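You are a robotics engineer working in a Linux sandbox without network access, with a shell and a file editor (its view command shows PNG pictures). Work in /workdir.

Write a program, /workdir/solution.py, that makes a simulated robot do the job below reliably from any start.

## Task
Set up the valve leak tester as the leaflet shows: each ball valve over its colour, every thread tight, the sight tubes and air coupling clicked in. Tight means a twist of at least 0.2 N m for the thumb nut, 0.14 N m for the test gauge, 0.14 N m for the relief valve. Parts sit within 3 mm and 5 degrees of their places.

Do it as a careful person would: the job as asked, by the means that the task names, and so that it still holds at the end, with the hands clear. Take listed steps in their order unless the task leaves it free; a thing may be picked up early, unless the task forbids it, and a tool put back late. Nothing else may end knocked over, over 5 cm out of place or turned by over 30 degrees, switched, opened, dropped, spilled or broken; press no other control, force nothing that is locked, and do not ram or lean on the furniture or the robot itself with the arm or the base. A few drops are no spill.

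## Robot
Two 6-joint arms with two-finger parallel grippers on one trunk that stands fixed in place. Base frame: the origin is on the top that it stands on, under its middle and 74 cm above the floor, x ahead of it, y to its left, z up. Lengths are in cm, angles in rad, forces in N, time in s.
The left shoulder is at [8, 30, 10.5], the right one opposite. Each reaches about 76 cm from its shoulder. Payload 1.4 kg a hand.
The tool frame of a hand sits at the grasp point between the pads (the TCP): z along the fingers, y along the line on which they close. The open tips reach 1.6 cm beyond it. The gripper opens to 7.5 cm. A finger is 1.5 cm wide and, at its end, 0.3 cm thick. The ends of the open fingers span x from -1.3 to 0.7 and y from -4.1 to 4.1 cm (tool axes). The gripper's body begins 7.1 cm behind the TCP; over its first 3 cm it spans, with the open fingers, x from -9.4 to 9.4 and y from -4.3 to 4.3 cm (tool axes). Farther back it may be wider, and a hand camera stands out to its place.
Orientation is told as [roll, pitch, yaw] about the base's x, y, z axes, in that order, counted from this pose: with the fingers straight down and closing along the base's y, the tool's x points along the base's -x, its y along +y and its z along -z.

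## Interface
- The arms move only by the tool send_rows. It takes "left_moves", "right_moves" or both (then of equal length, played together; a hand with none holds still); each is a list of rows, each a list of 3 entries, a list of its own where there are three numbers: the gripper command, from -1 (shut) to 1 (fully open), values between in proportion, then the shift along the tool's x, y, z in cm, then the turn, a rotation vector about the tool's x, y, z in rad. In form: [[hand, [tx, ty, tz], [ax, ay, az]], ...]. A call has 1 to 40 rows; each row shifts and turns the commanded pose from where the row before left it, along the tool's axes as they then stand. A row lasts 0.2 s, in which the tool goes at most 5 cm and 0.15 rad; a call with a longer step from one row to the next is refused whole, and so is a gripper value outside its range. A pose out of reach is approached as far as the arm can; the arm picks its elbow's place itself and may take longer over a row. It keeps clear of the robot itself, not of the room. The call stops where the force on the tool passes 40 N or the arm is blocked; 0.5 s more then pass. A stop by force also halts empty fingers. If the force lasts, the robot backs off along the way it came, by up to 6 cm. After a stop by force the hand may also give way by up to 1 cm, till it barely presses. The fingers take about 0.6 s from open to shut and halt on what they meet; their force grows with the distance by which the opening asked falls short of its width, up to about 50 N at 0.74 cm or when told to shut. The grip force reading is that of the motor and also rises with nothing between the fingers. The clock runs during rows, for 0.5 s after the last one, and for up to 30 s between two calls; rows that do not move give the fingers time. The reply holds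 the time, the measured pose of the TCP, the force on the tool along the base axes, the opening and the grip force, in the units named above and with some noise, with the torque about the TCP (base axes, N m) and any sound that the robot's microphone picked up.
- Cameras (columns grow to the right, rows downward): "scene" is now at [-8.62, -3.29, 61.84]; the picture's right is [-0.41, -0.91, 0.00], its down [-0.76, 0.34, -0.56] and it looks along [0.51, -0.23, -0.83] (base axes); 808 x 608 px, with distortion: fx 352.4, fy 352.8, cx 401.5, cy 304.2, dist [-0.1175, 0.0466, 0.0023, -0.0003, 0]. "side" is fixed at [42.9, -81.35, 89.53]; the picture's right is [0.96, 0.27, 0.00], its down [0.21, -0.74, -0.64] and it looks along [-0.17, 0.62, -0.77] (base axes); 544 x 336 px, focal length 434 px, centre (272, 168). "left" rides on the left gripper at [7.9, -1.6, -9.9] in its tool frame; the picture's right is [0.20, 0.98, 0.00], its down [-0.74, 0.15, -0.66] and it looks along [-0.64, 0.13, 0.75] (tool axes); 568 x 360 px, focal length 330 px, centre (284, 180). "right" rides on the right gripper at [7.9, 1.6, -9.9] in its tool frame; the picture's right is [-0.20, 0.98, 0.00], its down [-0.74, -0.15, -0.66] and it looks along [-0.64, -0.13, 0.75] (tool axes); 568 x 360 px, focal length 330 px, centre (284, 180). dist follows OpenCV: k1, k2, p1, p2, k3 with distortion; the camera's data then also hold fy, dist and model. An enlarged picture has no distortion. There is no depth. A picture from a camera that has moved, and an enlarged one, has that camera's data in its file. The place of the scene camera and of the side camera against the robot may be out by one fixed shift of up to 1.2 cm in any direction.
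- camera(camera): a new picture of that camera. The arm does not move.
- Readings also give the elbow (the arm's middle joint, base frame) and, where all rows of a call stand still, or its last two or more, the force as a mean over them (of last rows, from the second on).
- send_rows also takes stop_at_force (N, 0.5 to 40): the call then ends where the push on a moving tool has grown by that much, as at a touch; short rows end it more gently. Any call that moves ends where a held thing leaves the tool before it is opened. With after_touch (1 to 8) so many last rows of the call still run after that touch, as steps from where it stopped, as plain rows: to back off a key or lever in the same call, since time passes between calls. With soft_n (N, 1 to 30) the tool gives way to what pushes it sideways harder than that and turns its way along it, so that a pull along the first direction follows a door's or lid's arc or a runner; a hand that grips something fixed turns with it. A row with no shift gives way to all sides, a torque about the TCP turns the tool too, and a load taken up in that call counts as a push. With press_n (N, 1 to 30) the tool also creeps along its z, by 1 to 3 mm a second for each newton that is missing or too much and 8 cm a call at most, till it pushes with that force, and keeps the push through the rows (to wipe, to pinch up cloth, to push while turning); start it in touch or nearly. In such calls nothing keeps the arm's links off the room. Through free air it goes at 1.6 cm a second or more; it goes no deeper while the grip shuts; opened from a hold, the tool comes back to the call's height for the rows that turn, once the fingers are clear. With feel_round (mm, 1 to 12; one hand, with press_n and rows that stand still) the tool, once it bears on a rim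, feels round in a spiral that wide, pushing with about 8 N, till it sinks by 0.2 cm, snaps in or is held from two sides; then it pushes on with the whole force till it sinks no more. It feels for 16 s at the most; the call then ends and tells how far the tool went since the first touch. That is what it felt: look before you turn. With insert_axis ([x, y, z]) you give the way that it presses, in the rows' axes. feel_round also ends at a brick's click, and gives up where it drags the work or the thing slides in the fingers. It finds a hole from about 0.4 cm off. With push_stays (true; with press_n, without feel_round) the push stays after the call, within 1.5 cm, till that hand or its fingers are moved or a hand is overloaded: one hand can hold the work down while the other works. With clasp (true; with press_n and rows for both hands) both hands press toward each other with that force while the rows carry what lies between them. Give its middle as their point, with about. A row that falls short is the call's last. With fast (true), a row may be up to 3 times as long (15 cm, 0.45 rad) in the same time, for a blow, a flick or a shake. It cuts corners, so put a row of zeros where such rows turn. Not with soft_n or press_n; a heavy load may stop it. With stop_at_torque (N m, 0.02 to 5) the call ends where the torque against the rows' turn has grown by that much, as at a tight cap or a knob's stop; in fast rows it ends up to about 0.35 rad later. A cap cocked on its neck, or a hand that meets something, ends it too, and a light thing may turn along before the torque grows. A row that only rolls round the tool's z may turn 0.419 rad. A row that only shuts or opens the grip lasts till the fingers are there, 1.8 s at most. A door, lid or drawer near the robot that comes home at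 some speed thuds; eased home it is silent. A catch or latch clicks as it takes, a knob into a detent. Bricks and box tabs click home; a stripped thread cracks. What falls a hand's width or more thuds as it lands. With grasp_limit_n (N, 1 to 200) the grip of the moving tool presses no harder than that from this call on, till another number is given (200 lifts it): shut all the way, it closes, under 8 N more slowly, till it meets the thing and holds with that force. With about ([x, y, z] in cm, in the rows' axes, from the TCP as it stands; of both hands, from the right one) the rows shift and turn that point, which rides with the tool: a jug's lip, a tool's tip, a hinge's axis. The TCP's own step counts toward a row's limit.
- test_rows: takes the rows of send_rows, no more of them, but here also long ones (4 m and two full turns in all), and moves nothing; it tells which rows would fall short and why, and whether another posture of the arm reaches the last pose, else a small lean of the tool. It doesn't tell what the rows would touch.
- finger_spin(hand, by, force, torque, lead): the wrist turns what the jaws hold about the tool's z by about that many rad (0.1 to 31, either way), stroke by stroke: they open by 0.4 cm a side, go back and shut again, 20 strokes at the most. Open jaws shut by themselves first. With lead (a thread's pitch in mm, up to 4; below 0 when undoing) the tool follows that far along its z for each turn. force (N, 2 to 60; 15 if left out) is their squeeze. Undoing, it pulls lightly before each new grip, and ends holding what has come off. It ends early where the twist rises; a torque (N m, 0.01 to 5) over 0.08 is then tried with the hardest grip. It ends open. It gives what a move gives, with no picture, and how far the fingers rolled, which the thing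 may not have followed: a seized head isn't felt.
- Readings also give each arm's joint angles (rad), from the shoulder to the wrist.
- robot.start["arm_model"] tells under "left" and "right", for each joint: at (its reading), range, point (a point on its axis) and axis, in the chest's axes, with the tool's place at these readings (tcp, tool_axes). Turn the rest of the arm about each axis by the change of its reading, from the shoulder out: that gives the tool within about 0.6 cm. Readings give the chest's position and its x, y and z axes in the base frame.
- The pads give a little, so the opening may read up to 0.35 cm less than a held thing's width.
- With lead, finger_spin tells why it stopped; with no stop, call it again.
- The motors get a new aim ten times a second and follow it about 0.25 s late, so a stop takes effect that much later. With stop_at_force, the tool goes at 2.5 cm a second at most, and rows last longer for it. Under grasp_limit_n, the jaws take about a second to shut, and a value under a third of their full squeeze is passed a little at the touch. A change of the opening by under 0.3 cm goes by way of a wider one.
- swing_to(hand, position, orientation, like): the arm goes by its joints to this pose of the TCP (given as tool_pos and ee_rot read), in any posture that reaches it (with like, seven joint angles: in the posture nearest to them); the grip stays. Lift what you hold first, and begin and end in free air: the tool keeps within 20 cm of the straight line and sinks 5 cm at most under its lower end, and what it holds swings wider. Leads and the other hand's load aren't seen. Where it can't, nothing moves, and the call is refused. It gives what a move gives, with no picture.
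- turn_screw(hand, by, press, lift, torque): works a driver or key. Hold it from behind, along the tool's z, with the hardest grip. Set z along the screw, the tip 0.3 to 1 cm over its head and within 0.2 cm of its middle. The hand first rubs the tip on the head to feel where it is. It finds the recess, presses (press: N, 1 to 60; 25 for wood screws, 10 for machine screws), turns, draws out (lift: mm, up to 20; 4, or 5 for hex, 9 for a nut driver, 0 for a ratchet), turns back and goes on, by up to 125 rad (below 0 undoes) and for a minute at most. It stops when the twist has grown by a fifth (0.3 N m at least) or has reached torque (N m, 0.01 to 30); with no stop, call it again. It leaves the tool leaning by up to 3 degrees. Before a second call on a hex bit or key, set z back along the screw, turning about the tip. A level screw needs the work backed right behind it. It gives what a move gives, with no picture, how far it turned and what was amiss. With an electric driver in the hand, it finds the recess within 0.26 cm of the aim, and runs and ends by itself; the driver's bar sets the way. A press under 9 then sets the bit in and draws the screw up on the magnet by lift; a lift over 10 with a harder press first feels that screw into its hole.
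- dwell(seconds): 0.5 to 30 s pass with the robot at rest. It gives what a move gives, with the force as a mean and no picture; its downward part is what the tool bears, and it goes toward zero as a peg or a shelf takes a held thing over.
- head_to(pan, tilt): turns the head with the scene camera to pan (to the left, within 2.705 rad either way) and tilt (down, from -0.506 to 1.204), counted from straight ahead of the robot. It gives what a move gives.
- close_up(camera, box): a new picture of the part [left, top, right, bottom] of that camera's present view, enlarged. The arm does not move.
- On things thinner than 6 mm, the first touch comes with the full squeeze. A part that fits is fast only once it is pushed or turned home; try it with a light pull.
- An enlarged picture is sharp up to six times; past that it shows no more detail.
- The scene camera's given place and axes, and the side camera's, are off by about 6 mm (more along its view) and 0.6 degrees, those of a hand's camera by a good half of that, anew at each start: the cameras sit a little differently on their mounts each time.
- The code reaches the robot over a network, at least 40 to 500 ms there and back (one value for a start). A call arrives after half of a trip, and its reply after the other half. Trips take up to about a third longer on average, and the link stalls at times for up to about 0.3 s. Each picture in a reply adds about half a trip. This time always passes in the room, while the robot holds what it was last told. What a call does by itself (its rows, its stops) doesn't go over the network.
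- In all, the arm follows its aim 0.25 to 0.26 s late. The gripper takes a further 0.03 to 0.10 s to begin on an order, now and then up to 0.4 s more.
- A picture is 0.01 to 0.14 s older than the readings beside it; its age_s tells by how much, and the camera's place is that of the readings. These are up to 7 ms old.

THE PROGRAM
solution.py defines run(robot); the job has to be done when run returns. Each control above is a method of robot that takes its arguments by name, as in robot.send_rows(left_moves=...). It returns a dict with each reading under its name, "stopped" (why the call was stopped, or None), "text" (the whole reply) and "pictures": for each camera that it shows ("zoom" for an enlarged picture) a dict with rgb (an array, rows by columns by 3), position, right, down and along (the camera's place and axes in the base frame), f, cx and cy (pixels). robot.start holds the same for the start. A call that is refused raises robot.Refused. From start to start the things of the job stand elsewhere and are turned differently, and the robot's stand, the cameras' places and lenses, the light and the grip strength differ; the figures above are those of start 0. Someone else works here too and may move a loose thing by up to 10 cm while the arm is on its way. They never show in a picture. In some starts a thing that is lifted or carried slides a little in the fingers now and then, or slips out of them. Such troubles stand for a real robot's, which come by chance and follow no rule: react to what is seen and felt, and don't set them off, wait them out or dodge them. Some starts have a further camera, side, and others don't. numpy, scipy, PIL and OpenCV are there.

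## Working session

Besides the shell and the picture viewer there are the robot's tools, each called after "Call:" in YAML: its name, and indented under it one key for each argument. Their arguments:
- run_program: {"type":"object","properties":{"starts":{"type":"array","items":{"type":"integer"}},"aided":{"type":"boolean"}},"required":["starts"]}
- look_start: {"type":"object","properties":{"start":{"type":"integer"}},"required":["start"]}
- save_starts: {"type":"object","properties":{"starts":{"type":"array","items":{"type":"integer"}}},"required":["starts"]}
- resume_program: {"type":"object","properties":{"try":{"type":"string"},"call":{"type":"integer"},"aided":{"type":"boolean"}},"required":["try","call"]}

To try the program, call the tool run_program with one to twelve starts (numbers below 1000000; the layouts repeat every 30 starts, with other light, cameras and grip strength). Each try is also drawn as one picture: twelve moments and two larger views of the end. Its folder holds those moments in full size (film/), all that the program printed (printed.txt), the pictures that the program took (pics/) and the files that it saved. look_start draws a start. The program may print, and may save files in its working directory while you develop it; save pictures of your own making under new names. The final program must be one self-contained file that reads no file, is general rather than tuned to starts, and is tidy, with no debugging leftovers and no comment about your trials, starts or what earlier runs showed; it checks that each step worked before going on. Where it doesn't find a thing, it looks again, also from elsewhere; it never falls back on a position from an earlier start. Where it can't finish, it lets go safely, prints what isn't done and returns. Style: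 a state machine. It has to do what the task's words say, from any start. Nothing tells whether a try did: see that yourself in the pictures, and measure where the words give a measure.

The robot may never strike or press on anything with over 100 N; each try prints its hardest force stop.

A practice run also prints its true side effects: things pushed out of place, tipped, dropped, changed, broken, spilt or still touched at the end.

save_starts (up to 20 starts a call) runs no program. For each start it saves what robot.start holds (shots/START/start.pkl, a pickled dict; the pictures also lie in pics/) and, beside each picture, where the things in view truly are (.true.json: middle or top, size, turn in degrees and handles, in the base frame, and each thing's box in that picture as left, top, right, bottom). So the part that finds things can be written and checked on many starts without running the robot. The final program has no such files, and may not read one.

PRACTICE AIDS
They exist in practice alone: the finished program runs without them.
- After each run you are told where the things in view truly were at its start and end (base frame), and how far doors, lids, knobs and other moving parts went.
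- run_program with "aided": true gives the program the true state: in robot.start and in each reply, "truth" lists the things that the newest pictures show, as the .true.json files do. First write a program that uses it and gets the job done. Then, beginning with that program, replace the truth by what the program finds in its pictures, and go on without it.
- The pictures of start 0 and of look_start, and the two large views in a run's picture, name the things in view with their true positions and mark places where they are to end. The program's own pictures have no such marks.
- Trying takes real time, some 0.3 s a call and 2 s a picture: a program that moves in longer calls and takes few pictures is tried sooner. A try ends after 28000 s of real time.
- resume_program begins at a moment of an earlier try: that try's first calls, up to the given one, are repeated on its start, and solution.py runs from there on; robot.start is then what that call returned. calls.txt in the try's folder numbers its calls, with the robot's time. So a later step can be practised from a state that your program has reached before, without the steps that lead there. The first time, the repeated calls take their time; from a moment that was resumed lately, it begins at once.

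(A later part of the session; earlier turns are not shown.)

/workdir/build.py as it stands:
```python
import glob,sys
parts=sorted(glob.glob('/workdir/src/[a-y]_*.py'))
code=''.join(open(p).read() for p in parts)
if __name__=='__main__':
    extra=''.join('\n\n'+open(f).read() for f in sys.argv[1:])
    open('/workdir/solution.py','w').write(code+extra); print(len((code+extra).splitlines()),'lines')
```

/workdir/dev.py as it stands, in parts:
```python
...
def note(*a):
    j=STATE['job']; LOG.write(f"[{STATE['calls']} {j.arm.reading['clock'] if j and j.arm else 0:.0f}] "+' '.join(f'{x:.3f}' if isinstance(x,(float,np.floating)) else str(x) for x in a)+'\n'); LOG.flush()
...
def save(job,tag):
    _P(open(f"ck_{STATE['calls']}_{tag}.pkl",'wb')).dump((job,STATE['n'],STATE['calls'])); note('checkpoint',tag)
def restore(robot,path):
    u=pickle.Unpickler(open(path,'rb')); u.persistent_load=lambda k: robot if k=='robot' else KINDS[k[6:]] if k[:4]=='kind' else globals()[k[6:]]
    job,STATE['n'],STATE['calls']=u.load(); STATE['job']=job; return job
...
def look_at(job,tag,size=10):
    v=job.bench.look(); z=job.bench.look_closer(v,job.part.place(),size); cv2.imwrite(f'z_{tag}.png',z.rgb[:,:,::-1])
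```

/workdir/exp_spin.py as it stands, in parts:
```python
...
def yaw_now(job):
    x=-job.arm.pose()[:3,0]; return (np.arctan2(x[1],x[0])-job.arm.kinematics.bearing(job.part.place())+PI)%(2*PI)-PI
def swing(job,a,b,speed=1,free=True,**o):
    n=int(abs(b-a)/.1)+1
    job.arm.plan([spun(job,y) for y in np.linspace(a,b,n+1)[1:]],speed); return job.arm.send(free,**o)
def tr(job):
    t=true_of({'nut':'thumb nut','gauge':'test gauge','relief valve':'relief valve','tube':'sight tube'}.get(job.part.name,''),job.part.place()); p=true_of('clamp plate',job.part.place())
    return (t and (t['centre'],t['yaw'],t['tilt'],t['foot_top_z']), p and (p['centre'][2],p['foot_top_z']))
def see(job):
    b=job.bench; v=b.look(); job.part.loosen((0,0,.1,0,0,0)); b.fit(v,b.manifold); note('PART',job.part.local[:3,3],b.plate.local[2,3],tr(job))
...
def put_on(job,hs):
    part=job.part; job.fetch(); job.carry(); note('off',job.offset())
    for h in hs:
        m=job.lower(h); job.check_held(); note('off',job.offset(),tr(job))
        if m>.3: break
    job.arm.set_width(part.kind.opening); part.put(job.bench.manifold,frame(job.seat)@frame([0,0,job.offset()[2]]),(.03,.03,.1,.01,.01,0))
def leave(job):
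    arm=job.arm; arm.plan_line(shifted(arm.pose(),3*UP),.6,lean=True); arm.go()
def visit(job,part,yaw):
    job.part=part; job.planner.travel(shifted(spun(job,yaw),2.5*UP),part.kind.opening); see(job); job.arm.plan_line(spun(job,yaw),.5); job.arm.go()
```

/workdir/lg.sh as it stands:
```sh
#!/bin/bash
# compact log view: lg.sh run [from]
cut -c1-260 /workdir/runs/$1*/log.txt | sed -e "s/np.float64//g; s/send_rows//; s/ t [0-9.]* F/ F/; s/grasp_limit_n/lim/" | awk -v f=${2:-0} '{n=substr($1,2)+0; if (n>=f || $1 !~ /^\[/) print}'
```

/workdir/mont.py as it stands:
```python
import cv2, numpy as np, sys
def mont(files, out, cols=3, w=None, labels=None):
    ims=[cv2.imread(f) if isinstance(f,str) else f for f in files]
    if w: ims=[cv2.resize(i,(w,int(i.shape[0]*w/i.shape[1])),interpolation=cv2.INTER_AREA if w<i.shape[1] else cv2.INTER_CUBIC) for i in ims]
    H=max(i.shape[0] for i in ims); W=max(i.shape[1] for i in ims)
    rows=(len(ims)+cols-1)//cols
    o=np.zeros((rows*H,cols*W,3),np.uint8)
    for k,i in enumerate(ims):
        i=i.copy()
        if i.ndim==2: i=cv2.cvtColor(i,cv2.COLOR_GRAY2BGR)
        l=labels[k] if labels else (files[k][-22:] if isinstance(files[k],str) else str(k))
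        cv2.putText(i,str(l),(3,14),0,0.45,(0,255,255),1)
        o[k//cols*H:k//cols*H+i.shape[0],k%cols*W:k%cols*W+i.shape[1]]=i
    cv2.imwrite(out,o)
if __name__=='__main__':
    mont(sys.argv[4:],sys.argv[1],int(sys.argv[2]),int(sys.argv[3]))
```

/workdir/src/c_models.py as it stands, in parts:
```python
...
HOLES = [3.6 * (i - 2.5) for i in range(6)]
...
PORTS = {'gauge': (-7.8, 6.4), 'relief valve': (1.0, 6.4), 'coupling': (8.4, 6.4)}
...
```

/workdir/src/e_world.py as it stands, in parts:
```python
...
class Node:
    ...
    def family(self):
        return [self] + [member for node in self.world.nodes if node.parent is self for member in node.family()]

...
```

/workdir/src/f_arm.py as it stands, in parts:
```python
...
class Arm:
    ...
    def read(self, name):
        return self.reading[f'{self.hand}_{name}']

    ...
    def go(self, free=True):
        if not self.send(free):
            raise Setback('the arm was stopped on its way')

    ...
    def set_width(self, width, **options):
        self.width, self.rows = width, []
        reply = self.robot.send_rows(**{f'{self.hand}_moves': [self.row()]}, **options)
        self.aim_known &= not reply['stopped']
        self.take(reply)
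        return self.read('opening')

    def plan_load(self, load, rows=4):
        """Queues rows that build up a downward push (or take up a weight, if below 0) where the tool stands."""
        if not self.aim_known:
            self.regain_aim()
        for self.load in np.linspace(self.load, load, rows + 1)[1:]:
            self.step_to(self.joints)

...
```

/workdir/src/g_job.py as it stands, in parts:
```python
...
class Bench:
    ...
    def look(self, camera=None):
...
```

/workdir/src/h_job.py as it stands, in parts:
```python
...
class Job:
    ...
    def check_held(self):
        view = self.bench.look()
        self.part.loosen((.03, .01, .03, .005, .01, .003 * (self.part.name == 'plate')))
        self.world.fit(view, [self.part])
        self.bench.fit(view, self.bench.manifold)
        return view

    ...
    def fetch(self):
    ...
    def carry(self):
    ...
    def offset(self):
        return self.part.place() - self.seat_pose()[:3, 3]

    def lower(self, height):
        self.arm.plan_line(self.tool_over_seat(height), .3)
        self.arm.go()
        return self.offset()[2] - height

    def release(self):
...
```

```bash
cd /workdir; ./lg.sh 017 | grep -E "PART|off|check" | cut -c1-150; ./lg.sh 017 | awk '/checkpoint both/{f=1} f' | grep -v -E " fit |miss" | cut -c1-120 | awk '/ nut /{print prev, $4, $5,$6,$7,$8,$9,$10,$11,$12,$13,$14; next} {if ($0 ~ /lim|PART/) print; prev=$0}' | cut -c1-170
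```

```text
[182 267] PART [-13.808   0.001   2.183] 0.292 (([25.7, 47.8, 5.8], 109.0, 0, [5.0, 6.5]), (3.7, [3.1, 4.3]))
[187 285] PART [-13.81    0.003   2.132] 0.290 (([25.7, 47.8, 5.7], -96.0, 0, [5.0, 6.5]), (3.7, [3.1, 4.3]))
[192 302] PART [-13.811   0.002   2.062] 0.288 (([25.7, 47.8, 5.6], 58.0, 0, [4.9, 6.4]), (3.7, [3.1, 4.3]))
[197 320] PART [-13.815  -0.001   1.986] 0.286 (([25.7, 47.8, 5.6], -150.0, 0, [4.8, 6.3]), (3.7, [3.1, 4.3]))
[202 338] PART [-13.817  -0.001   1.914] 0.284 (([25.7, 47.8, 5.5], 2.0, 0, [4.7, 6.2]), (3.7, [3.1, 4.3]))
[207 356] PART [-13.819  -0.002   1.841] 0.282 (([25.7, 47.8, 5.4], 152.0, 0, [4.7, 6.2]), (3.7, [3.1, 4.3]))
[212 373] PART [-13.821  -0.002   1.764] 0.281 (([25.7, 47.8, 5.3], -57.0, 0, [4.6, 6.1]), (3.7, [3.1, 4.3]))
[217 391] PART [-13.824  -0.003   1.7  ] 0.280 (([25.7, 47.8, 5.3], 95.0, 0, [4.5, 6.0]), (3.7, [3.1, 4.3]))
[222 408] PART [-13.826  -0.004   1.635] 0.279 (([25.7, 47.8, 5.2], -113.0, 0, [4.5, 6.0]), (3.7, [3.1, 4.3]))
[227 426] PART [-13.827  -0.003   1.556] 0.277 (([25.7, 47.8, 5.1], 39.0, 0, [4.4, 5.9]), (3.7, [3.1, 4.3]))
[232 438] PART [-13.829  -0.005   1.522] 0.276 (([25.7, 47.8, 5.1], -64.0, 0, [4.3, 5.8]), (3.7, [3.1, 4.3]))
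[247 465] off [ 0.03  -0.026  1.826]
[249 467] off [ 0.116 -0.006  0.805] (([25.7, 20.2, 5.9], 28.0, 1, [5.2, 6.7]), (3.7, [3.1, 4.3]))
[251 468] off [ 0.166 -0.015  0.616] (([25.7, 20.2, 5.8], 28.0, 0, [5.0, 6.5]), (3.7, [3.1, 4.3]))
[254 475] PART [13.801  0.017  2.231] 0.313 (([25.7, 20.2, 5.8], 28.0, 0, [5.0, 6.5]), (3.7, [3.1, 4.3]))
[259 493] PART [13.803  0.019  2.17 ] 0.310 (([25.7, 20.2, 5.7], -179.0, 0, [5.0, 6.5]), (3.7, [3.1, 4.3]))
[264 510] PART [13.805  0.019  2.09 ] 0.308 (([25.7, 20.2, 5.6], -26.0, 0, [4.9, 6.4]), (3.7, [3.1, 4.3]))
[269 528] PART [13.807  0.021  2.017] 0.306 (([25.7, 20.2, 5.6], 128.0, 0, [4.8, 6.3]), (3.7, [3.1, 4.3]))
[274 546] PART [13.808  0.022  1.945] 0.305 (([25.7, 20.2, 5.5], -75.0, 0, [4.7, 6.2]), (3.7, [3.1, 4.3]))
[279 563] PART [13.808  0.023  1.86 ] 0.303 (([25.7, 20.2, 5.4], 79.0, 0, [4.7, 6.2]), (3.7, [3.1, 4.3]))
[284 581] PART [13.81   0.023  1.78 ] 0.302 (([25.7, 20.2, 5.4], -130.0, 0, [4.6, 6.1]), (3.7, [3.1, 4.3]))
[289 599] PART [13.811  0.023  1.714] 0.301 (([25.7, 20.2, 5.3], 20.0, 0, [4.5, 6.0]), (3.7, [3.1, 4.3]))
[294 617] PART [13.812  0.024  1.642] 0.301 (([25.7, 20.2, 5.2], 171.0, 0, [4.5, 6.0]), (3.7, [3.1, 4.3]))
[299 635] PART [13.813  0.023  1.571] 0.300 (([25.7, 20.2, 5.1], -38.0, 0, [4.4, 5.9]), (3.7, [3.1, 4.3]))
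[304 646] PART [13.814  0.023  1.528] 0.299 (([25.7, 20.2, 5.1], -129.0, 0, [4.4, 5.9]), (3.7, [3.1, 4.3]))
[304 646] checkpoint both
[332 688] PART [13.815  0.022  1.468] 0.298 (([25.7, 20.2, 5.0], 22.0, 0, [4.3, 5.8]), (3.7, [3.1, 4.3]))
[360 729] PART [13.815  0.021  1.446] 0.296 (([25.7, 20.2, 5.0], -69.0, 0, [4.2, 5.8]), (3.7, [3.0, 4.4]))
[388 772] PART [13.815  0.019  1.444] 0.295 (([25.7, 20.2, 5.0], -73.0, 0, [4.2, 5.8]), (3.7, [3.0, 4.4]))
[305 646]    1 {'lim': 15} F [1.4, -2.1, 0.3] M [0.05, -0.05, 0.0] o 2.690 14.900
[306 648]    8  F [-2.3, 0.3, -2.6] M [0.02, 0.12, 0.05] o 2.690 14.900 86 (([25.7, 20.2, 5.1], -147.0, 0, [4.3, 5.8]), (3.7, [3.1, 4.3]))
[308 651]    8  F [-4.1, 1.8, -2.3] M [-0.11, -0.1, 0.11] o 2.690 14.400 69 (([25.7, 20.2, 5.1], -165.0, 0, [4.3, 5.8]), (3.7, [3.1, 4.3]))
[310 653]    8  F [-3.2, 3.0, -2.8] M [-0.16, -0.04, 0.08] o 2.680 14.200 52 (([25.7, 20.2, 5.1], 177.0, 0, [4.3, 5.8]), (3.7, [3.1, 4.3]))
[312 656]    8  F [-2.1, 3.6, -2.5] M [-0.21, 0.01, 0.09] o 2.680 13.900 34 (([25.7, 20.2, 5.1], 160.0, 0, [4.3, 5.8]), (3.7, [3.1, 4.3]))
[314 658]    8  F [-1.1, 2.5, -1.8] M [-0.13, 0.1, 0.05] o 2.680 14.300 17 (([25.7, 20.2, 5.1], 142.0, 0, [4.3, 5.8]), (3.7, [3.1, 4.3]))
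[316 661]    8  F [-1.7, 4.0, -2.9] M [-0.2, 0.1, 0.05] o 2.680 13.100 0 (([25.7, 20.2, 5.1], 125.0, 0, [4.3, 5.8]), (3.7, [3.1, 4.3]))
[318 664]    8  F [3.3, -0.1, 1.5] M [-0.01, 0.11, 0.09] o 2.680 13.800 -17 (([25.7, 20.2, 5.1], 108.0, 0, [4.3, 5.8]), (3.7, [3.1, 4.3]))
[320 666]    8  F [2.4, -0.6, 0.2] M [0.03, -0.16, 0.1] o 2.680 13.300 -34 (([25.7, 20.2, 5.1], 91.0, 0, [4.3, 5.8]), (3.7, [3.1, 4.3]))
[322 669]    8  F [4.0, -0.1, 1.2] M [-0.03, 0.21, 0.08] o 2.680 14.700 -52 (([25.7, 20.2, 5.0], 73.0, 0, [4.3, 5.8]), (3.7, [3.1, 4.3]))
[324 672]    8  F [2.7, -1.3, 2.1] M [0.0, -0.08, 0.07] o 2.680 14.400 -69 (([25.7, 20.2, 5.0], 56.0, 0, [4.3, 5.8]), (3.7, [3.1, 4.3]))
[326 674]    8  F [3.1, -1.2, 0.9] M [-0.09, 0.03, 0.06] o 2.660 13.800 -86 (([25.7, 20.2, 5.0], 39.0, 0, [4.3, 5.8]), (3.7, [3.1, 4.3]))
[328 677]    8  F [2.5, -0.9, 0.8] M [-0.07, 0.06, 0.07] o 2.660 13.700 -103 (([25.7, 20.2, 5.0], 22.0, 0, [4.3, 5.8]), (3.7, [3.1, 4.3]))
[332 688] PART [13.815  0.022  1.468] 0.298 (([25.7, 20.2, 5.0], 22.0, 0, [4.3, 5.8]), (3.7, [3.1, 4.3]))
[333 688]    1 {'lim': 15} F [1.0, -1.6, 0.9] M [0.06, -0.07, -0.02] o 2.700 14.800
[334 690]    8  F [-2.5, 1.2, -1.8] M [-0.1, -0.1, 0.08] o 2.700 14.700 86 (([25.7, 20.2, 5.0], 4.0, 0, [4.3, 5.8]), (3.7, [3.1, 4.3]))
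[336 692]    8  F [-3.0, 3.5, -2.1] M [-0.11, -0.07, 0.02] o 2.700 14.500 69 (([25.7, 20.2, 5.0], -13.0, 0, [4.3, 5.8]), (3.7, [3.1, 4.3]))
[338 695]    8  F [-2.0, 1.0, -1.7] M [0.06, 0.1, 0.15] o 2.700 15.000 52 (([25.7, 20.2, 5.0], -29.0, 0, [4.3, 5.8]), (3.7, [3.1, 4.3]))
[340 698]    8  F [-3.0, 1.3, -2.6] M [0.06, -0.02, 0.18] o 2.700 14.600 34 (([25.7, 20.2, 5.0], -46.0, 0, [4.3, 5.8]), (3.7, [3.1, 4.4]))
[342 700]    8  F [-0.7, 2.2, -1.9] M [-0.03, 0.02, 0.16] o 2.720 15.700 17 (([25.7, 20.2, 5.0], -59.0, 0, [4.3, 5.8]), (3.7, [3.0, 4.4]))
[344 703]    8  F [-2.4, 1.8, -2.2] M [0.03, -0.03, 0.13] o 2.680 13.300 0 (([25.7, 20.2, 5.0], -59.0, 0, [4.3, 5.8]), (3.7, [3.0, 4.4]))
[346 706]    8  F [3.4, -1.0, 1.1] M [-0.03, 0.04, 0.19] o 2.710 15.500 -17 (([25.7, 20.2, 5.0], -66.0, 0, [4.2, 5.8]), (3.7, [3.0, 4.4]))
[348 708]    8  F [3.9, -0.7, 1.5] M [-0.05, 0.06, 0.05] o 2.690 14.400 -34 (([25.7, 20.2, 5.0], -66.0, 0, [4.2, 5.8]), (3.7, [3.0, 4.4]))
[350 711]    8  F [2.0, -0.5, 1.1] M [-0.02, -0.06, 0.18] o 2.720 15.800 -52 (([25.7, 20.2, 5.0], -67.0, 0, [4.2, 5.8]), (3.7, [3.0, 4.4]))
[352 713]    8  F [2.1, -1.0, 2.5] M [-0.09, 0.06, 0.17] o 2.680 13.600 -69 (([25.7, 20.2, 5.0], -67.0, 0, [4.2, 5.8]), (3.7, [3.0, 4.4]))
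[354 716]    8  F [3.4, -1.4, 2.0] M [-0.03, 0.13, 0.17] o 2.740 16.800 -86 (([25.7, 20.2, 5.0], -68.0, 0, [4.2, 5.8]), (3.7, [3.0, 4.4]))
[356 718]    8  F [2.3, -2.4, 2.4] M [-0.05, -0.11, 0.18] o 2.660 13.000 -103 (([25.7, 20.2, 5.0], -69.0, 0, [4.2, 5.8]), (3.7, [3.0, 4.4]))
[360 729] PART [13.815  0.021  1.446] 0.296 (([25.7, 20.2, 5.0], -69.0, 0, [4.2, 5.8]), (3.7, [3.0, 4.4]))
[361 729]    1 {'lim': 15} F [1.9, -1.4, 1.2] M [0.07, -0.03, 0.04] o 2.690 14.700
[362 732]    8  F [-2.4, 1.2, -3.1] M [0.04, 0.11, 0.07] o 2.710 16.200 86 (([25.7, 20.2, 5.0], -69.0, 0, [4.2, 5.8]), (3.7, [3.0, 4.4]))
[364 734]    8  F [0.4, 1.8, -0.6] M [-0.07, 0.0, 0.18] o 2.710 15.400 69 (([25.7, 20.2, 5.0], -70.0, 0, [4.2, 5.8]), (3.7, [3.0, 4.4]))
[366 737]    8  F [-2.4, 1.2, -2.1] M [0.08, 0.07, 0.07] o 2.680 14.700 52 (([25.7, 20.2, 5.0], -70.0, 0, [4.2, 5.8]), (3.7, [3.0, 4.4]))
[368 740]    8  F [-0.4, 1.1, -0.4] M [0.06, 0.06, 0.18] o 2.720 16.800 34 (([25.7, 20.2, 5.0], -70.0, 0, [4.2, 5.8]), (3.7, [3.0, 4.4]))
[370 742]    8  F [-2.4, 3.5, -2.8] M [-0.12, -0.09, 0.14] o 2.660 13.000 17 (([25.7, 20.2, 5.0], -71.0, 0, [4.2, 5.8]), (3.7, [3.0, 4.4]))
[372 745]    8  F [-1.2, 1.6, -1.6] M [0.0, -0.01, 0.15] o 2.740 16.900 0 (([25.7, 20.2, 5.0], -71.0, 0, [4.2, 5.8]), (3.7, [3.0, 4.4]))
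[374 747]    8  F [3.0, 0.4, 1.4] M [-0.04, -0.04, 0.22] o 2.660 13.700 -17 (([25.7, 20.2, 5.0], -72.0, 0, [4.2, 5.8]), (3.7, [3.0, 4.4]))
[376 750]    8  F [3.4, -1.2, 1.8] M [-0.03, 0.08, 0.17] o 2.720 17.500 -34 (([25.7, 20.2, 5.0], -72.0, 0, [4.2, 5.8]), (3.7, [3.0, 4.4]))
[378 752]    8  F [3.3, -0.8, 1.1] M [-0.06, 0.05, 0.23] o 2.700 15.100 -52 (([25.7, 20.2, 5.0], -72.0, 0, [4.2, 5.8]), (3.7, [3.0, 4.4]))
[380 755]    8  F [3.5, -0.7, 1.7] M [-0.02, 0.04, 0.13] o 2.700 15.700 -69 (([25.7, 20.2, 5.0], -73.0, 0, [4.2, 5.8]), (3.7, [3.0, 4.4]))
[382 758]    8  F [4.0, -0.4, 0.7] M [-0.09, 0.01, 0.19] o 2.720 16.200 -86 (([25.7, 20.2, 5.0], -73.0, 0, [4.2, 5.8]), (3.7, [3.0, 4.4]))
[384 760]    8  F [2.5, -0.3, 0.7] M [-0.05, 0.1, 0.08] o 2.660 13.700 -103 (([25.7, 20.2, 5.0], -73.0, 0, [4.2, 5.8]), (3.7, [3.0, 4.4]))
[388 772] PART [13.815  0.019  1.444] 0.295 (([25.7, 20.2, 5.0], -73.0, 0, [4.2, 5.8]), (3.7, [3.0, 4.4]))
```

```bash
cd /workdir; cat >> exp_spin.py <<'E'
def fine(job,force,hi=1.8,lo=-1.8,n=12):
    arm=job.arm; b=job.bench
    arm.set_width(0,grasp_limit_n=force)
    ys=np.linspace(hi,lo,n+1)
    for a,c in zip(ys,ys[1:]):
        swing(job,a,c,.6,False); b.look(); note('FINE',round(np.degrees(c)),'Mz',arm.read('moment')[2],'F',arm.read('contact_force'),'o',arm.read('opening'),arm.read('gripper_force'),(arm.lag*1000).round().astype(int),tr(job))
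    arm.set_width(job.part.kind.opening); swing(job,lo,hi); see(job)
E
cat > exp4.py <<'E'
@guarded
def run(robot):
    job=restore(robot,'/workdir/runs/017_start1/ck_304_both.pkl'); b=job.bench; arm=job.arm; part=job.part
    arm.set_width(0,grasp_limit_n=15); swing(job,1.8,-1.8,1,False); arm.set_width(part.kind.opening); swing(job,-1.8,1.8); see(job)
    leave(job); visit(job,b.nuts[0],1.8)
    fine(job,15); fine(job,200)
    leave(job); visit(job,b.nuts[1],1.8)
    fine(job,200)
    leave(job); visit(job,b.nuts[0],1.8)
    fine(job,200,n=8); leave(job); save(job,'nuts')
E
python3 build.py dev.py exp_spin.py exp4.py
```

```text
1634 lines
```

Call:
resume_program:
  try: "017_start1"
  call: 304
  aided: true

```text
start 1: the program ran to its end; ended at 853 s after 124 calls; force stops 0; side effects: none; picture: runs/018_start1/film.png
truly, at the start (base frame, cm): ball valve middle [17.1, 58.0, 2.3], turned -166.0 degrees; ball valve middle [20.4, 63.5, 2.3], turned -166.0 degrees; ball valve middle [22.7, 54.6, 2.3], turned -166.0 degrees; ball valve middle [16.0, 62.4, 2.3], turned -166.0 degrees; ball valve middle [21.5, 59.1, 2.3], turned -166.0 degrees; ball valve middle [18.2, 53.5, 2.3], turned -166.0 degrees; clamp plate middle [41.5, 36.0, 1.8], turned -83.0 degrees; thumb nut middle [29.1, 58.5, 0.8], turned 159.0 degrees; sight tube middle [20.9, 10.2, 3.8], turned -154.0 degrees; sight tube middle [23.0, 6.0, 3.8], turned -154.0 degrees; sight tube middle [25.0, 1.9, 3.8], turned -154.0 degrees; sight tube middle [25.1, 12.2, 3.8], turned -154.0 degrees; sight tube middle [27.1, 8.0, 3.8], turned -154.0 degrees; sight tube middle [29.1, 3.9, 3.8], turned -154.0 degrees; test gauge middle [40.7, 3.8, 2.6], turned -61.0 degrees; relief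 valve middle [38.2, 8.2, 2.7], turned -61.0 degrees
truly, at the end (base frame, cm): ball valve middle [25.7, 43.0, 2.8], turned 169.0 degrees; ball valve middle [25.7, 39.4, 2.8], turned 152.0 degrees; ball valve middle [25.7, 32.2, 2.8], turned 144.0 degrees; ball valve middle [25.7, 35.8, 2.8], turned 125.0 degrees; ball valve middle [25.7, 28.6, 2.8], turned 128.0 degrees; ball valve middle [25.7, 25.0, 2.8], turned 126.0 degrees; clamp plate middle [25.7, 34.0, 3.7], turned -90.0 degrees; thumb nut middle [25.7, 47.8, 5.0], turned -3.0 degrees; thumb nut middle [25.7, 20.2, 5.0], turned -53.0 degrees; sight tube middle [20.9, 10.2, 3.8], turned -154.0 degrees; sight tube middle [23.0, 6.0, 3.8], turned -154.0 degrees; sight tube middle [25.0, 1.9, 3.8], turned -154.0 degrees; sight tube middle [25.1, 12.2, 3.8], turned -154.0 degrees; sight tube middle [27.1, 8.0, 3.8], turned -154.0 degrees; sight tube middle [29.1, 3.9, 3.8], turned -154.0 degrees; test gauge middle [40.7, 3.8, 2.6], turned -61.0 degrees
```

```bash
cd /workdir; ./lg.sh 018 | grep -E "PART|FINE|check|crack|sound|heard" | cut -c1-175 | sed 's/(\[25.7, //'
```

```text
[309 663] PART [13.814  0.023  1.481] 0.298 (20.2, 5.0], 23.0, 0, [4.3, 5.8]), (3.7, [3.1, 4.3]))
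[312 669] PART [-13.826  -0.002   1.493] 0.300 (47.8, 5.1], -64.0, 0, [4.3, 5.8]), (3.7, [3.1, 4.3]))
[316 676] FINE 86 Mz 0.050 F [-1.6, 1.2, -2.8] o 2.650 15.400 [ -8   4 -26  24 -27 -13] (47.8, 5.1], -81.0, 0, [4.3, 5.8]), (3.7, [3.1, 4.3]))
[318 678] FINE 69 Mz 0.080 F [-1.6, -0.1, -3.4] o 2.650 15.100 [-10   4 -27  29 -25  -7] (47.8, 5.1], -98.0, 0, [4.3, 5.8]), (3.7, [3.1, 4.3]))
[320 681] FINE 52 Mz 0.100 F [-3.2, -0.1, -3.5] o 2.650 15.300 [-10   1 -24  27 -22  -8] (47.8, 5.1], -116.0, 0, [4.3, 5.8]), (3.7, [3.1, 4.3]))
[322 683] FINE 34 Mz 0.100 F [-2.8, 0.5, -2.3] o 2.650 15.200 [ -6   7 -29  34 -23 -12] (47.8, 5.1], -133.0, 0, [4.3, 5.8]), (3.7, [3.1, 4.3]))
[324 686] FINE 17 Mz 0.100 F [-1.8, -0.1, -3.3] o 2.650 15.000 [ -4   4 -26  32 -21 -11] (47.8, 5.1], -150.0, 0, [4.3, 5.8]), (3.7, [3.1, 4.3]))
[326 688] FINE 0 Mz 0.080 F [-2.4, -2.0, -4.8] o 2.650 14.300 [ -3   5 -27  33 -20 -11] (47.8, 5.1], -167.0, 0, [4.3, 5.8]), (3.7, [3.1, 4.3]))
[328 691] FINE -17 Mz 0.090 F [1.2, 2.5, -1.6] o 2.650 15.600 [ -5 -12  -7  23 -12 -14] (47.8, 5.1], 176.0, 0, [4.3, 5.8]), (3.7, [3.1, 4.3]))
[330 694] FINE -34 Mz 0.100 F [0.7, 3.0, -1.6] o 2.650 15.800 [ -6 -15  -6  20  -9 -11] (47.8, 5.0], 159.0, 0, [4.3, 5.8]), (3.7, [3.1, 4.3]))
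[332 696] FINE -52 Mz 0.140 F [1.6, 1.8, -1.0] o 2.650 15.500 [ -2 -14  -7  22   4 -18] (47.8, 5.0], 142.0, 0, [4.3, 5.8]), (3.7, [3.1, 4.3]))
[334 699] FINE -69 Mz 0.090 F [3.3, 3.2, -0.1] o 2.650 15.100 [ -5 -12  -9  21   3 -16] (47.8, 5.0], 125.0, 0, [4.3, 5.8]), (3.7, [3.1, 4.3]))
[336 702] FINE -86 Mz 0.100 F [2.6, 1.9, 0.2] o 2.650 15.200 [ -1 -15  -5  16  12 -19] (47.8, 5.0], 108.0, 0, [4.3, 5.8]), (3.7, [3.1, 4.3]))
[338 704] FINE -103 Mz 0.120 F [3.4, 1.0, -1.2] o 2.650 15.300 [  7 -13  -5  29  17 -25] (47.8, 5.0], 91.0, 0, [4.3, 5.8]), (3.7, [3.1, 4.3]))
[341 713] PART [-13.828  -0.003   1.518] 0.298 (47.8, 5.0], 91.0, 0, [4.3, 5.8]), (3.7, [3.1, 4.3]))
[344 717] FINE 86 Mz 0.200 F [-3.7, -2.8, 1.2] o 2.650 58.000 [ -4   5 -22  12   9 -18] (47.8, 5.0], 75.0, 0, [4.3, 5.8]), (3.7, [3.1, 4.3]))
[346 719] FINE 69 Mz 0.270 F [-1.9, 0.0, -0.3] o 2.650 57.100 [-11   6 -23  12  -3 -33] (47.8, 5.0], 59.0, 0, [4.3, 5.8]), (3.7, [3.1, 4.3]))
[348 722] FINE 52 Mz 0.380 F [-2.8, -1.3, 0.0] o 2.650 57.800 [-11   7 -23  11   7 -43] (47.8, 5.0], 42.0, 0, [4.3, 5.8]), (3.7, [3.1, 4.3]))
[350 725] FINE 34 Mz 0.600 F [-4.3, -0.9, -0.9] o 2.650 58.000 [-13   5 -21   8 -11 -66] (47.8, 5.0], 27.0, 0, [4.3, 5.8]), (3.7, [3.1, 4.3]))
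[352 728] FINE 17 Mz 0.800 F [-4.2, -0.7, -0.6] o 2.650 58.300 [-18   7 -23  11 -13 -87] (47.8, 5.0], 11.0, 0, [4.3, 5.8]), (3.7, [3.1, 4.3]))
[354 730] FINE 0 Mz 0.660 F [-3.1, -1.5, 0.2] o 2.680 58.300 [-12   6 -21   8 -21 -72] (47.8, 5.0], 5.0, 0, [4.3, 5.8]), (3.7, [3.1, 4.3]))
[356 733] FINE -17 Mz 0.840 F [1.2, 2.7, 0.2] o 2.630 56.900 [-15 -10  -3  12 -17 -89] (47.8, 5.0], 4.0, 0, [4.3, 5.8]), (3.7, [3.1, 4.3]))
[358 736] FINE -34 Mz 0.710 F [1.7, 2.3, 0.8] o 2.680 58.500 [-16 -12   2  17  -7 -78] (47.8, 5.0], -1.0, 0, [4.3, 5.8]), (3.7, [3.1, 4.3]))
[360 739] FINE -52 Mz 0.730 F [-1.0, 0.6, -1.8] o 2.620 56.400 [-15  -9  -1  18   8 -84] (47.8, 5.0], -2.0, 0, [4.3, 5.8]), (3.7, [3.1, 4.3]))
[362 742] FINE -69 Mz 0.420 F [1.6, 2.3, 0.0] o 2.660 58.400 [-11  -9   1  21   7 -63] (47.8, 5.0], -2.0, 0, [4.3, 5.8]), (3.7, [3.1, 4.3]))
[364 744] FINE -86 Mz 0.700 F [3.7, 0.9, 2.2] o 2.600 55.100 [ -5  -8   3  23  38 -78] (47.8, 5.0], -3.0, 0, [4.3, 5.8]), (3.7, [3.1, 4.3]))
[366 747] FINE -103 Mz -0.050 F [0.2, -0.6, -0.2] o 0.000 44.200 [ -1 -11   3  17  10  -7] (47.8, 5.0], -3.0, 0, [4.3, 5.8]), (3.7, [3.1, 4.3]))
[370 757] PART [-13.829  -0.003   1.47 ] 0.297 (47.8, 5.0], -3.0, 0, [4.3, 5.8]), (3.7, [3.1, 4.3]))
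[373 762] PART [13.813  0.023  1.481] 0.297 (20.2, 5.0], 23.0, 0, [4.3, 5.8]), (3.7, [3.1, 4.3]))
[377 768] FINE 86 Mz 0.500 F [-3.2, 2.9, -6.5] o 2.650 57.900 [ -9   3 -17 -13  10 -55] (20.2, 5.0], 8.0, 0, [4.3, 5.8]), (3.7, [3.1, 4.3]))
[379 771] FINE 69 Mz 0.560 F [-2.4, 0.8, -2.6] o 2.650 58.100 [-14   1 -15 -16  13 -70] (20.2, 5.0], -8.0, 0, [4.3, 5.8]), (3.7, [3.1, 4.3]))
[381 774] FINE 52 Mz 0.810 F [-3.5, 0.3, -3.1] o 2.660 57.900 [-12   5 -19 -12   4 -90] (20.2, 5.0], -23.0, 0, [4.3, 5.8]), (3.7, [3.1, 4.3]))
[383 776] FINE 34 Mz 0.770 F [-2.9, 1.8, -3.5] o 2.680 58.200 [-18   3 -17 -11 -10 -81] (20.2, 5.0], -35.0, 0, [4.3, 5.8]), (3.7, [3.1, 4.3]))
[385 779] FINE 17 Mz 0.510 F [-3.0, 1.7, -4.0] o 2.620 57.600 [-13   1 -14  -7   1 -64] (20.2, 5.0], -35.0, 0, [4.3, 5.8]), (3.7, [3.1, 4.3]))
[387 782] FINE 0 Mz 1.050 F [-1.9, 3.0, -3.4] o 2.640 58.400 [ -23    4  -16    0  -13 -112] (20.2, 5.0], -46.0, 0, [4.3, 5.8]), (3.7, [3.1, 4.3]))
[389 785] FINE -17 Mz 0.600 F [3.8, 0.5, 0.8] o 2.660 57.200 [-17 -10  10  13  -7 -62] (20.2, 5.0], -49.0, 0, [4.3, 5.8]), (3.7, [3.1, 4.3]))
[391 788] FINE -34 Mz 1.090 F [3.5, 0.3, 1.4] o 2.640 57.700 [ -25  -10   14   15   11 -114] (20.2, 5.0], -50.0, 0, [4.3, 5.8]), (3.7, [3.1, 4.3]))
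[393 791] FINE -52 Mz 0.550 F [3.7, -0.7, 0.9] o 2.650 57.900 [-15 -13  14  15   8 -61] (20.2, 5.0], -51.0, 0, [4.3, 5.8]), (3.7, [3.1, 4.3]))
[395 794] FINE -69 Mz 0.990 F [3.0, -2.1, 1.1] o 2.660 58.400 [ -22  -12   18   26    3 -107] (20.2, 5.0], -51.0, 0, [4.3, 5.8]), (3.7, [3.1, 4.3]))
[397 796] FINE -86 Mz 0.450 F [2.8, -0.3, 1.5] o 2.620 57.900 [-11 -12  14  19  13 -49] (20.2, 5.0], -52.0, 0, [4.3, 5.8]), (3.7, [3.1, 4.3]))
[399 799] FINE -103 Mz 0.820 F [1.9, -2.2, 2.2] o 2.690 57.800 [ -9 -11  17  24  25 -92] (20.2, 5.0], -53.0, 0, [4.3, 5.8]), (3.7, [3.1, 4.3]))
[402 808] PART [13.811  0.023  1.458] 0.296 (20.2, 5.0], -53.0, 0, [4.3, 5.8]), (3.7, [3.1, 4.3]))
[405 814] PART [-13.828  -0.005   1.444] 0.295 (47.8, 5.0], -3.0, 0, [4.3, 5.8]), (3.7, [3.1, 4.3]))
[409 820] FINE 77 Mz 0.390 F [-2.5, -0.2, -2.0] o 2.620 57.700 [-13  12 -15  11 -15 -56] (47.8, 5.0], -3.0, 0, [4.3, 5.8]), (3.7, [3.1, 4.3]))
[411 823] FINE 52 Mz 0.440 F [-3.4, 0.0, -0.8] o 2.570 57.800 [-15   8 -10  21 -35 -50] (47.8, 5.0], -3.0, 0, [4.3, 5.8]), (3.7, [3.1, 4.3]))
[413 825] FINE 26 Mz -0.050 F [1.7, 1.4, 1.5] o 0.000 44.100 [-10  10 -12  10  -6  -7] (47.8, 5.0], -3.0, 0, [4.3, 5.8]), (3.7, [3.1, 4.3]))
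[416 830] FINE 0 Mz 0.050 F [0.6, 3.3, 0.4] o 0.000 44.600 [ -8   8   5  64 -20   0] (47.8, 5.0], -3.0, 0, [4.3, 5.8]), (3.7, [3.1, 4.3]))
[418 832] FINE -26 Mz 0.050 F [1.9, 2.8, 0.5] o 0.000 44.500 [ -6  -6  15  59 -15  -5] (47.8, 5.0], -3.0, 0, [4.3, 5.8]), (3.7, [3.1, 4.3]))
[420 836] FINE -52 Mz 0.060 F [2.7, 3.1, -0.3] o 0.000 44.700 [ -3  -7  14  57 -11   1] (47.8, 5.0], -3.0, 0, [4.3, 5.8]), (3.7, [3.1, 4.3]))
[422 839] FINE -77 Mz 0.020 F [3.4, 3.6, 1.1] o 0.000 44.800 [-4 -8 13 52 -5  4] (47.8, 5.0], -3.0, 0, [4.3, 5.8]), (3.7, [3.1, 4.3]))
[424 842] FINE -103 Mz 0.020 F [4.8, 3.2, 0.3] o 0.000 44.300 [ 0 -8 12 61 16  1] (47.8, 5.0], -3.0, 0, [4.3, 5.8]), (3.7, [3.1, 4.3]))
[427 850] PART [-13.83   -0.005   1.465] 0.294 (47.8, 5.0], -3.0, 0, [4.3, 5.8]), (3.7, [3.1, 4.3]))
[428 853] checkpoint nuts
```

```bash
cd /workdir; ./lg.sh 018 | grep -E "o [0-9.]+ [0-9.]+ [a-z]" | head; cat >> exp_spin.py <<'E'
def until_tight(job,force,target,step=.15,hi=1.8,lo=-1.8):
    arm=job.arm; b=job.bench
    for k in range(3):
        arm.set_width(0,grasp_limit_n=force); y=hi
        while y>lo+step:
            swing(job,y,y-step,.6,False); y-=step; b.look(); note('FINE',round(np.degrees(y)),'Mz',arm.read('moment')[2],'F',arm.read('contact_force'),'o',arm.read('opening'),arm.read('gripper_force'),(arm.lag*1000).round().astype(int),tr(job))
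            if arm.read('moment')[2]>target: arm.set_width(job.part.kind.opening); see(job); return
        arm.set_width(job.part.kind.opening); swing(job,y,hi); see(job)
E
cat > exp4.py <<'E'
@guarded
def run(robot):
    job=restore(robot,'/workdir/runs/018_start1/ck_428_nuts.pkl'); b=job.bench; arm=job.arm
    for part in b.trays[2].family()[1:3]:
        job.part=part; job.seat=[*PORTS[part.name],0]
        put_on(job,(.8,.5,.2)); look_at(job,part.name[:5]); save(job,part.name[:5])
        for k in range(14):
            swing(job,yaw_now(job),1.8); see(job)
            if part.local[2,3]<.07: break
            arm.set_width(0,grasp_limit_n=10); swing(job,1.8,-1.8,1,False); note('FINE Mz',arm.read('moment')[2]); arm.set_width(part.kind.opening)
        until_tight(job,30,.36); leave(job)
    save(job,'threads')
E
python3 build.py dev.py exp_spin.py exp4.py
```

```text
[365 744]    9  F [0.2, -0.6, -0.2] M [-0.01, -0.01, -0.05] o 0.000 44.200 stopped in row 9 (left hand): the held thing left the tool; the commanded pose is now the measured one
[412 823]    11  F [1.7, 1.4, 1.5] M [0.06, -0.01, -0.05] o 0.000 44.100 stopped in row 8 (left hand): the held thing left the tool; the commanded pose is now the measured one
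1644 lines
```

Call:
resume_program:
  try: "018_start1"
  call: 428
  aided: true

```text
start 1: the program ran to its end; ended at 1147 s after 134 calls; force stops 0; side effects: none; picture: runs/019_start1/film.png
truly, at the start (base frame, cm): ball valve middle [17.1, 58.0, 2.3], turned -166.0 degrees; ball valve middle [20.4, 63.5, 2.3], turned -166.0 degrees; ball valve middle [22.7, 54.6, 2.3], turned -166.0 degrees; ball valve middle [16.0, 62.4, 2.3], turned -166.0 degrees; ball valve middle [21.5, 59.1, 2.3], turned -166.0 degrees; ball valve middle [18.2, 53.5, 2.3], turned -166.0 degrees; clamp plate middle [41.5, 36.0, 1.8], turned -83.0 degrees; thumb nut middle [29.1, 58.5, 0.8], turned 159.0 degrees; sight tube middle [20.9, 10.2, 3.8], turned -154.0 degrees; sight tube middle [23.0, 6.0, 3.8], turned -154.0 degrees; sight tube middle [25.0, 1.9, 3.8], turned -154.0 degrees; sight tube middle [25.1, 12.2, 3.8], turned -154.0 degrees; sight tube middle [27.1, 8.0, 3.8], turned -154.0 degrees; sight tube middle [29.1, 3.9, 3.8], turned -154.0 degrees; test gauge middle [40.7, 3.8, 2.6], turned -61.0 degrees; relief valve middle [38.2, 8.2, 2.7], turned -61.0 degrees
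truly, at the end (base frame, cm): ball valve middle [25.7, 43.0, 2.8], turned 169.0 degrees; ball valve middle [25.7, 39.4, 2.8], turned 152.0 degrees; ball valve middle [25.7, 32.2, 2.8], turned 144.0 degrees; ball valve middle [25.7, 35.8, 2.8], turned 125.0 degrees; ball valve middle [25.7, 28.6, 2.8], turned 128.0 degrees; ball valve middle [25.7, 25.0, 2.8], turned 126.0 degrees; clamp plate middle [25.7, 34.0, 3.7], turned -90.0 degrees; thumb nut middle [25.7, 47.8, 5.0], turned -3.0 degrees; thumb nut middle [25.7, 20.2, 5.0], turned -53.0 degrees; sight tube middle [20.9, 10.2, 3.8], turned -154.0 degrees; sight tube middle [23.0, 6.0, 3.8], turned -154.0 degrees; sight tube middle [25.0, 1.9, 3.8], turned -154.0 degrees; sight tube middle [25.1, 12.2, 3.8], turned -154.0 degrees; sight tube middle [27.1, 8.0, 3.8], turned -154.0 degrees; sight tube middle [29.1, 3.9, 3.8], turned -154.0 degrees; test gauge middle [32.1, 41.8, 3.8], turned 72.0 degrees
```

```bash
cd /workdir; ./lg.sh 019 | grep -E "PART|FINE|check|off|o [0-9.]+ [0-9.]+ [a-z]|Error|Setb|line" | cut -c1-175 | sed 's/, (3.7, .*//'; python3 mont.py tmp/m.jpg 2 568 runs/019_start1/z_*.png
```

```text
[441 877] off [-0.068 -0.091  1.323]
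[443 878] off [-0.047  0.076  0.712] (([32.0, 33.0, 4.5], -10.0, 1, [2.4, 6.6])
[445 880] off [0.006 0.059 0.56 ] (([32.1, 33.0, 4.3], -9.0, 1, [2.2, 6.5])
[447 882] off [0.031 0.046 0.382] (([32.1, 33.0, 4.2], -10.0, 0, [2.1, 6.3])
[450 884] checkpoint relie
[452 889] PART [0.993 6.426 0.32 ] 0.292 (None
[454 899] FINE Mz 0.060
[457 907] PART [0.992 6.432 0.272] 0.292 (None
[459 917] FINE Mz 0.080
[462 925] PART [0.992 6.435 0.227] 0.292 (None
[464 934] FINE Mz 0.070
[467 943] PART [0.993 6.438 0.181] 0.292 (None
[469 952] FINE Mz 0.030
[472 960] PART [0.996 6.439 0.125] 0.291 (None
[474 970] FINE Mz 0.070
[477 978] PART [0.998 6.441 0.064] 0.291 (None
[480 982] FINE 95 Mz 0.080 F [-2.8, 0.7, -0.4] o 2.500 28.300 [-11   8 -11  -6   5  -4] (None
[482 984] FINE 86 Mz 0.060 F [-2.4, 0.3, -0.3] o 2.500 27.900 [-13   9 -11  -4  -7  -5] (None
[484 986] FINE 77 Mz 0.110 F [-2.4, 1.5, -0.5] o 2.500 28.800 [-11  11 -15   5  -6 -15] (([32.1, 33.0, 3.9], 15.0, 0, [1.8, 6.0])
[486 989] FINE 69 Mz 0.150 F [-2.4, 0.6, 1.0] o 2.500 28.000 [-12   7 -12   4  -6 -20] (([32.1, 33.0, 3.9], 7.0, 0, [1.8, 6.0])
[488 991] FINE 60 Mz 0.230 F [-1.8, 0.7, -0.1] o 2.500 28.600 [-13   8 -13   5  -4 -26] (([32.1, 33.0, 3.9], -1.0, 0, [1.8, 6.0])
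[490 993] FINE 52 Mz 0.290 F [-3.3, 1.5, 1.2] o 2.500 28.000 [-12   7 -12   6   9 -29] (([32.1, 33.0, 3.9], -10.0, 0, [1.8, 6.0])
[492 995] FINE 43 Mz 0.250 F [-1.2, 0.0, 0.2] o 2.480 27.500 [-12  11 -14   8   4 -31] (([32.1, 33.0, 3.9], -10.0, 0, [1.8, 6.0])
[494 998] FINE 34 Mz 0.420 F [-2.2, 1.1, -0.4] o 2.470 26.600 [-10   9 -11   4   4 -45] (([32.1, 33.0, 3.9], -10.0, 0, [1.8, 6.0])
[496 999] PART [0.996 6.439 0.105] 0.292 (([32.1, 33.0, 3.9], -10.0, 0, [1.8, 6.0])
[510 1026] off [ 0.018 -0.068  1.349]
[512 1028] off [ 0.031 -0.063  0.883] (([32.1, 41.7, 4.5], 71.0, 1, [2.5, 6.5])
[514 1030] off [ 0.002 -0.025  0.505] (([32.1, 41.8, 4.2], 72.0, 1, [2.2, 6.2])
[516 1032] off [0.035 0.027 0.351] (([32.1, 41.8, 4.0], 71.0, 0, [2.1, 6.0])
[519 1034] checkpoint gauge
[521 1038] PART [-7.809  6.424  0.31 ] 0.292 (([32.1, 41.8, 4.0], 71.0, 0, [2.1, 6.0])
[523 1048] FINE Mz 0.080
[526 1056] PART [-7.809  6.433  0.262] 0.291 (([32.1, 41.8, 4.0], -134.0, 0, [2.0, 5.9])
[528 1066] FINE Mz 0.050
[531 1074] PART [-7.807  6.439  0.204] 0.290 (([32.1, 41.8, 3.9], 20.0, 0, [2.0, 5.9])
[533 1084] FINE Mz 0.060
[536 1092] PART [-7.806  6.444  0.161] 0.289 (([32.1, 41.8, 3.9], 173.0, 0, [1.9, 5.8])
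[538 1102] FINE Mz 0.030
[541 1111] PART [-7.805  6.448  0.112] 0.289 (([32.1, 41.8, 3.8], -33.0, 0, [1.9, 5.8])
[543 1120] FINE Mz 0.090
[546 1128] PART [-7.803  6.451  0.063] 0.288 (([32.1, 41.8, 3.8], 120.0, 0, [1.8, 5.7])
[549 1132] FINE 95 Mz 0.050 F [-3.8, -2.5, 0.1] o 4.100 26.700 [ -6   1 -19   9  14   3] (([32.1, 41.8, 3.8], 110.0, 0, [1.8, 5.7])
[551 1134] FINE 86 Mz 0.060 F [-3.8, -2.2, -0.2] o 4.100 26.600 [ -6  -1 -15   7  15   2] (([32.1, 41.8, 3.8], 102.0, 0, [1.8, 5.7])
[553 1137] FINE 77 Mz 0.090 F [-4.4, -2.2, 0.9] o 4.100 26.800 [ -9  -2 -15   5  15  -4] (([32.1, 41.8, 3.8], 94.0, 0, [1.8, 5.7])
[555 1139] FINE 69 Mz 0.230 F [-3.7, -2.0, -0.9] o 4.100 26.700 [-10  -1 -16   5  14 -14] (([32.1, 41.8, 3.8], 86.0, 0, [1.8, 5.7])
[557 1141] FINE 60 Mz 0.320 F [-2.7, -0.7, -0.4] o 4.100 26.500 [-11   0 -17   3  14 -28] (([32.1, 41.8, 3.8], 78.0, 0, [1.8, 5.7])
[559 1143] FINE 52 Mz 0.650 F [-4.3, -1.9, 0.4] o 4.100 26.900 [-13   3 -20   2  12 -57] (([32.1, 41.8, 3.8], 71.0, 0, [1.8, 5.7])
[561 1145] PART [-7.806  6.447  0.101] 0.288 (([32.1, 41.8, 3.8], 72.0, 0, [1.8, 5.7])
[562 1147] checkpoint threads
```

View /workdir/tmp/m.jpg

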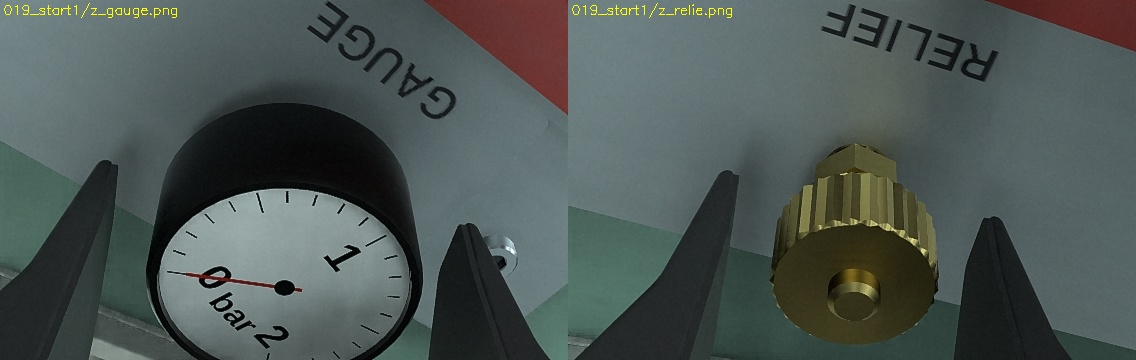

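```bash
cd /workdir; cat > exp4.py <<'E'
@guarded
def run(robot):
    job=restore(robot,'/workdir/runs/019_start1/ck_562_threads.pkl'); b=job.bench; arm=job.arm
    tubes=b.trays[1].family()[1:]
    for part,seat in [(b.trays[2].family()[3],[*PORTS['coupling'],0]),(tubes[0],[HOLES[0],0,1.5]),(tubes[1],[HOLES[1],0,1.5])]:
        job.part=part; job.seat=seat
        job.fetch(); note('held',part.local[:3,3],part.local[:3,2]); look_at(job,part.name[:4]+f'{seat[0]:.0f}a'); job.carry(); note('off',job.offset()); look_at(job,part.name[:4]+f'{seat[0]:.0f}b')
        for h in (.7,.4,.1,-.1):
            m=job.lower(h); job.check_held(); note('off',job.offset(),tr(job))
            if m>.3: break
        for load in (4,8,12,16,22):
            arm.plan_load(load,3); arm.go(False); job.check_held(); note('off',load,job.offset(),part.local[:3,3],tr(job))
        for load in (0,-3,-6,0):
            arm.plan_load(load,3); arm.go(False); job.check_held(); note('off',load,job.offset(),part.local[:3,3],tr(job))
        job.release(); note('placed',part.local[:3,3],tr(job)); look_at(job,part.name[:4]+f'{seat[0]:.0f}c')
    save(job,'clicks')
E
python3 build.py dev.py exp_spin.py exp4.py
```

```text
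1648 lines
```

Call:
resume_program:
  try: "019_start1"
  call: 562
  aided: true

```text
start 1: the program ran to its end; ended at 1147 s after 0 calls; force stops 0; side effects: none; picture: runs/020_start1/film.png
truly, at the start (base frame, cm): ball valve middle [17.1, 58.0, 2.3], turned -166.0 degrees; ball valve middle [20.4, 63.5, 2.3], turned -166.0 degrees; ball valve middle [22.7, 54.6, 2.3], turned -166.0 degrees; ball valve middle [16.0, 62.4, 2.3], turned -166.0 degrees; ball valve middle [21.5, 59.1, 2.3], turned -166.0 degrees; ball valve middle [18.2, 53.5, 2.3], turned -166.0 degrees; clamp plate middle [41.5, 36.0, 1.8], turned -83.0 degrees; thumb nut middle [29.1, 58.5, 0.8], turned 159.0 degrees; sight tube middle [20.9, 10.2, 3.8], turned -154.0 degrees; sight tube middle [23.0, 6.0, 3.8], turned -154.0 degrees; sight tube middle [25.0, 1.9, 3.8], turned -154.0 degrees; sight tube middle [25.1, 12.2, 3.8], turned -154.0 degrees; sight tube middle [27.1, 8.0, 3.8], turned -154.0 degrees; sight tube middle [29.1, 3.9, 3.8], turned -154.0 degrees; test gauge middle [40.7, 3.8, 2.6], turned -61.0 degrees; relief valve middle [38.2, 8.2, 2.7], turned -61.0 degrees
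truly, at the end (base frame, cm): ball valve middle [25.7, 43.0, 2.8], turned 169.0 degrees; ball valve middle [25.7, 39.4, 2.8], turned 152.0 degrees; ball valve middle [25.7, 32.2, 2.8], turned 144.0 degrees; ball valve middle [25.7, 35.8, 2.8], turned 125.0 degrees; ball valve middle [25.7, 28.6, 2.8], turned 128.0 degrees; ball valve middle [25.7, 25.0, 2.8], turned 126.0 degrees; clamp plate middle [25.7, 34.0, 3.7], turned -90.0 degrees; thumb nut middle [25.7, 47.8, 5.0], turned -3.0 degrees; thumb nut middle [25.7, 20.2, 5.0], turned -53.0 degrees; sight tube middle [20.9, 10.2, 3.8], turned -154.0 degrees; sight tube middle [23.0, 6.0, 3.8], turned -154.0 degrees; sight tube middle [25.0, 1.9, 3.8], turned -154.0 degrees; sight tube middle [25.1, 12.2, 3.8], turned -154.0 degrees; sight tube middle [27.1, 8.0, 3.8], turned -154.0 degrees; sight tube middle [29.1, 3.9, 3.8], turned -154.0 degrees; test gauge middle [32.1, 41.8, 3.8], turned 72.0 degrees
ERR IndexError('list index out of range')
```

```bash
cd /workdir; sed -i "s/b.trays\[2\].family()\[3\]/b.trays[2].family()[1]/" exp4.py; cat exp4.py; python3 build.py dev.py exp_spin.py exp4.py
```

```text
@guarded
def run(robot):
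    job=restore(robot,'/workdir/runs/019_start1/ck_562_threads.pkl'); b=job.bench; arm=job.arm
    tubes=b.trays[1].family()[1:]
    for part,seat in [(b.trays[2].family()[1],[*PORTS['coupling'],0]),(tubes[0],[HOLES[0],0,1.5]),(tubes[1],[HOLES[1],0,1.5])]:
        job.part=part; job.seat=seat
        job.fetch(); note('held',part.local[:3,3],part.local[:3,2]); look_at(job,part.name[:4]+f'{seat[0]:.0f}a'); job.carry(); note('off',job.offset()); look_at(job,part.name[:4]+f'{seat[0]:.0f}b')
        for h in (.7,.4,.1,-.1):
            m=job.lower(h); job.check_held(); note('off',job.offset(),tr(job))
            if m>.3: break
        for load in (4,8,12,16,22):
            arm.plan_load(load,3); arm.go(False); job.check_held(); note('off',load,job.offset(),part.local[:3,3],tr(job))
        for load in (0,-3,-6,0):
            arm.plan_load(load,3); arm.go(False); job.check_held(); note('off',load,job.offset(),part.local[:3,3],tr(job))
        job.release(); note('placed',part.local[:3,3],tr(job)); look_at(job,part.name[:4]+f'{seat[0]:.0f}c')
    save(job,'clicks')
1648 lines
```

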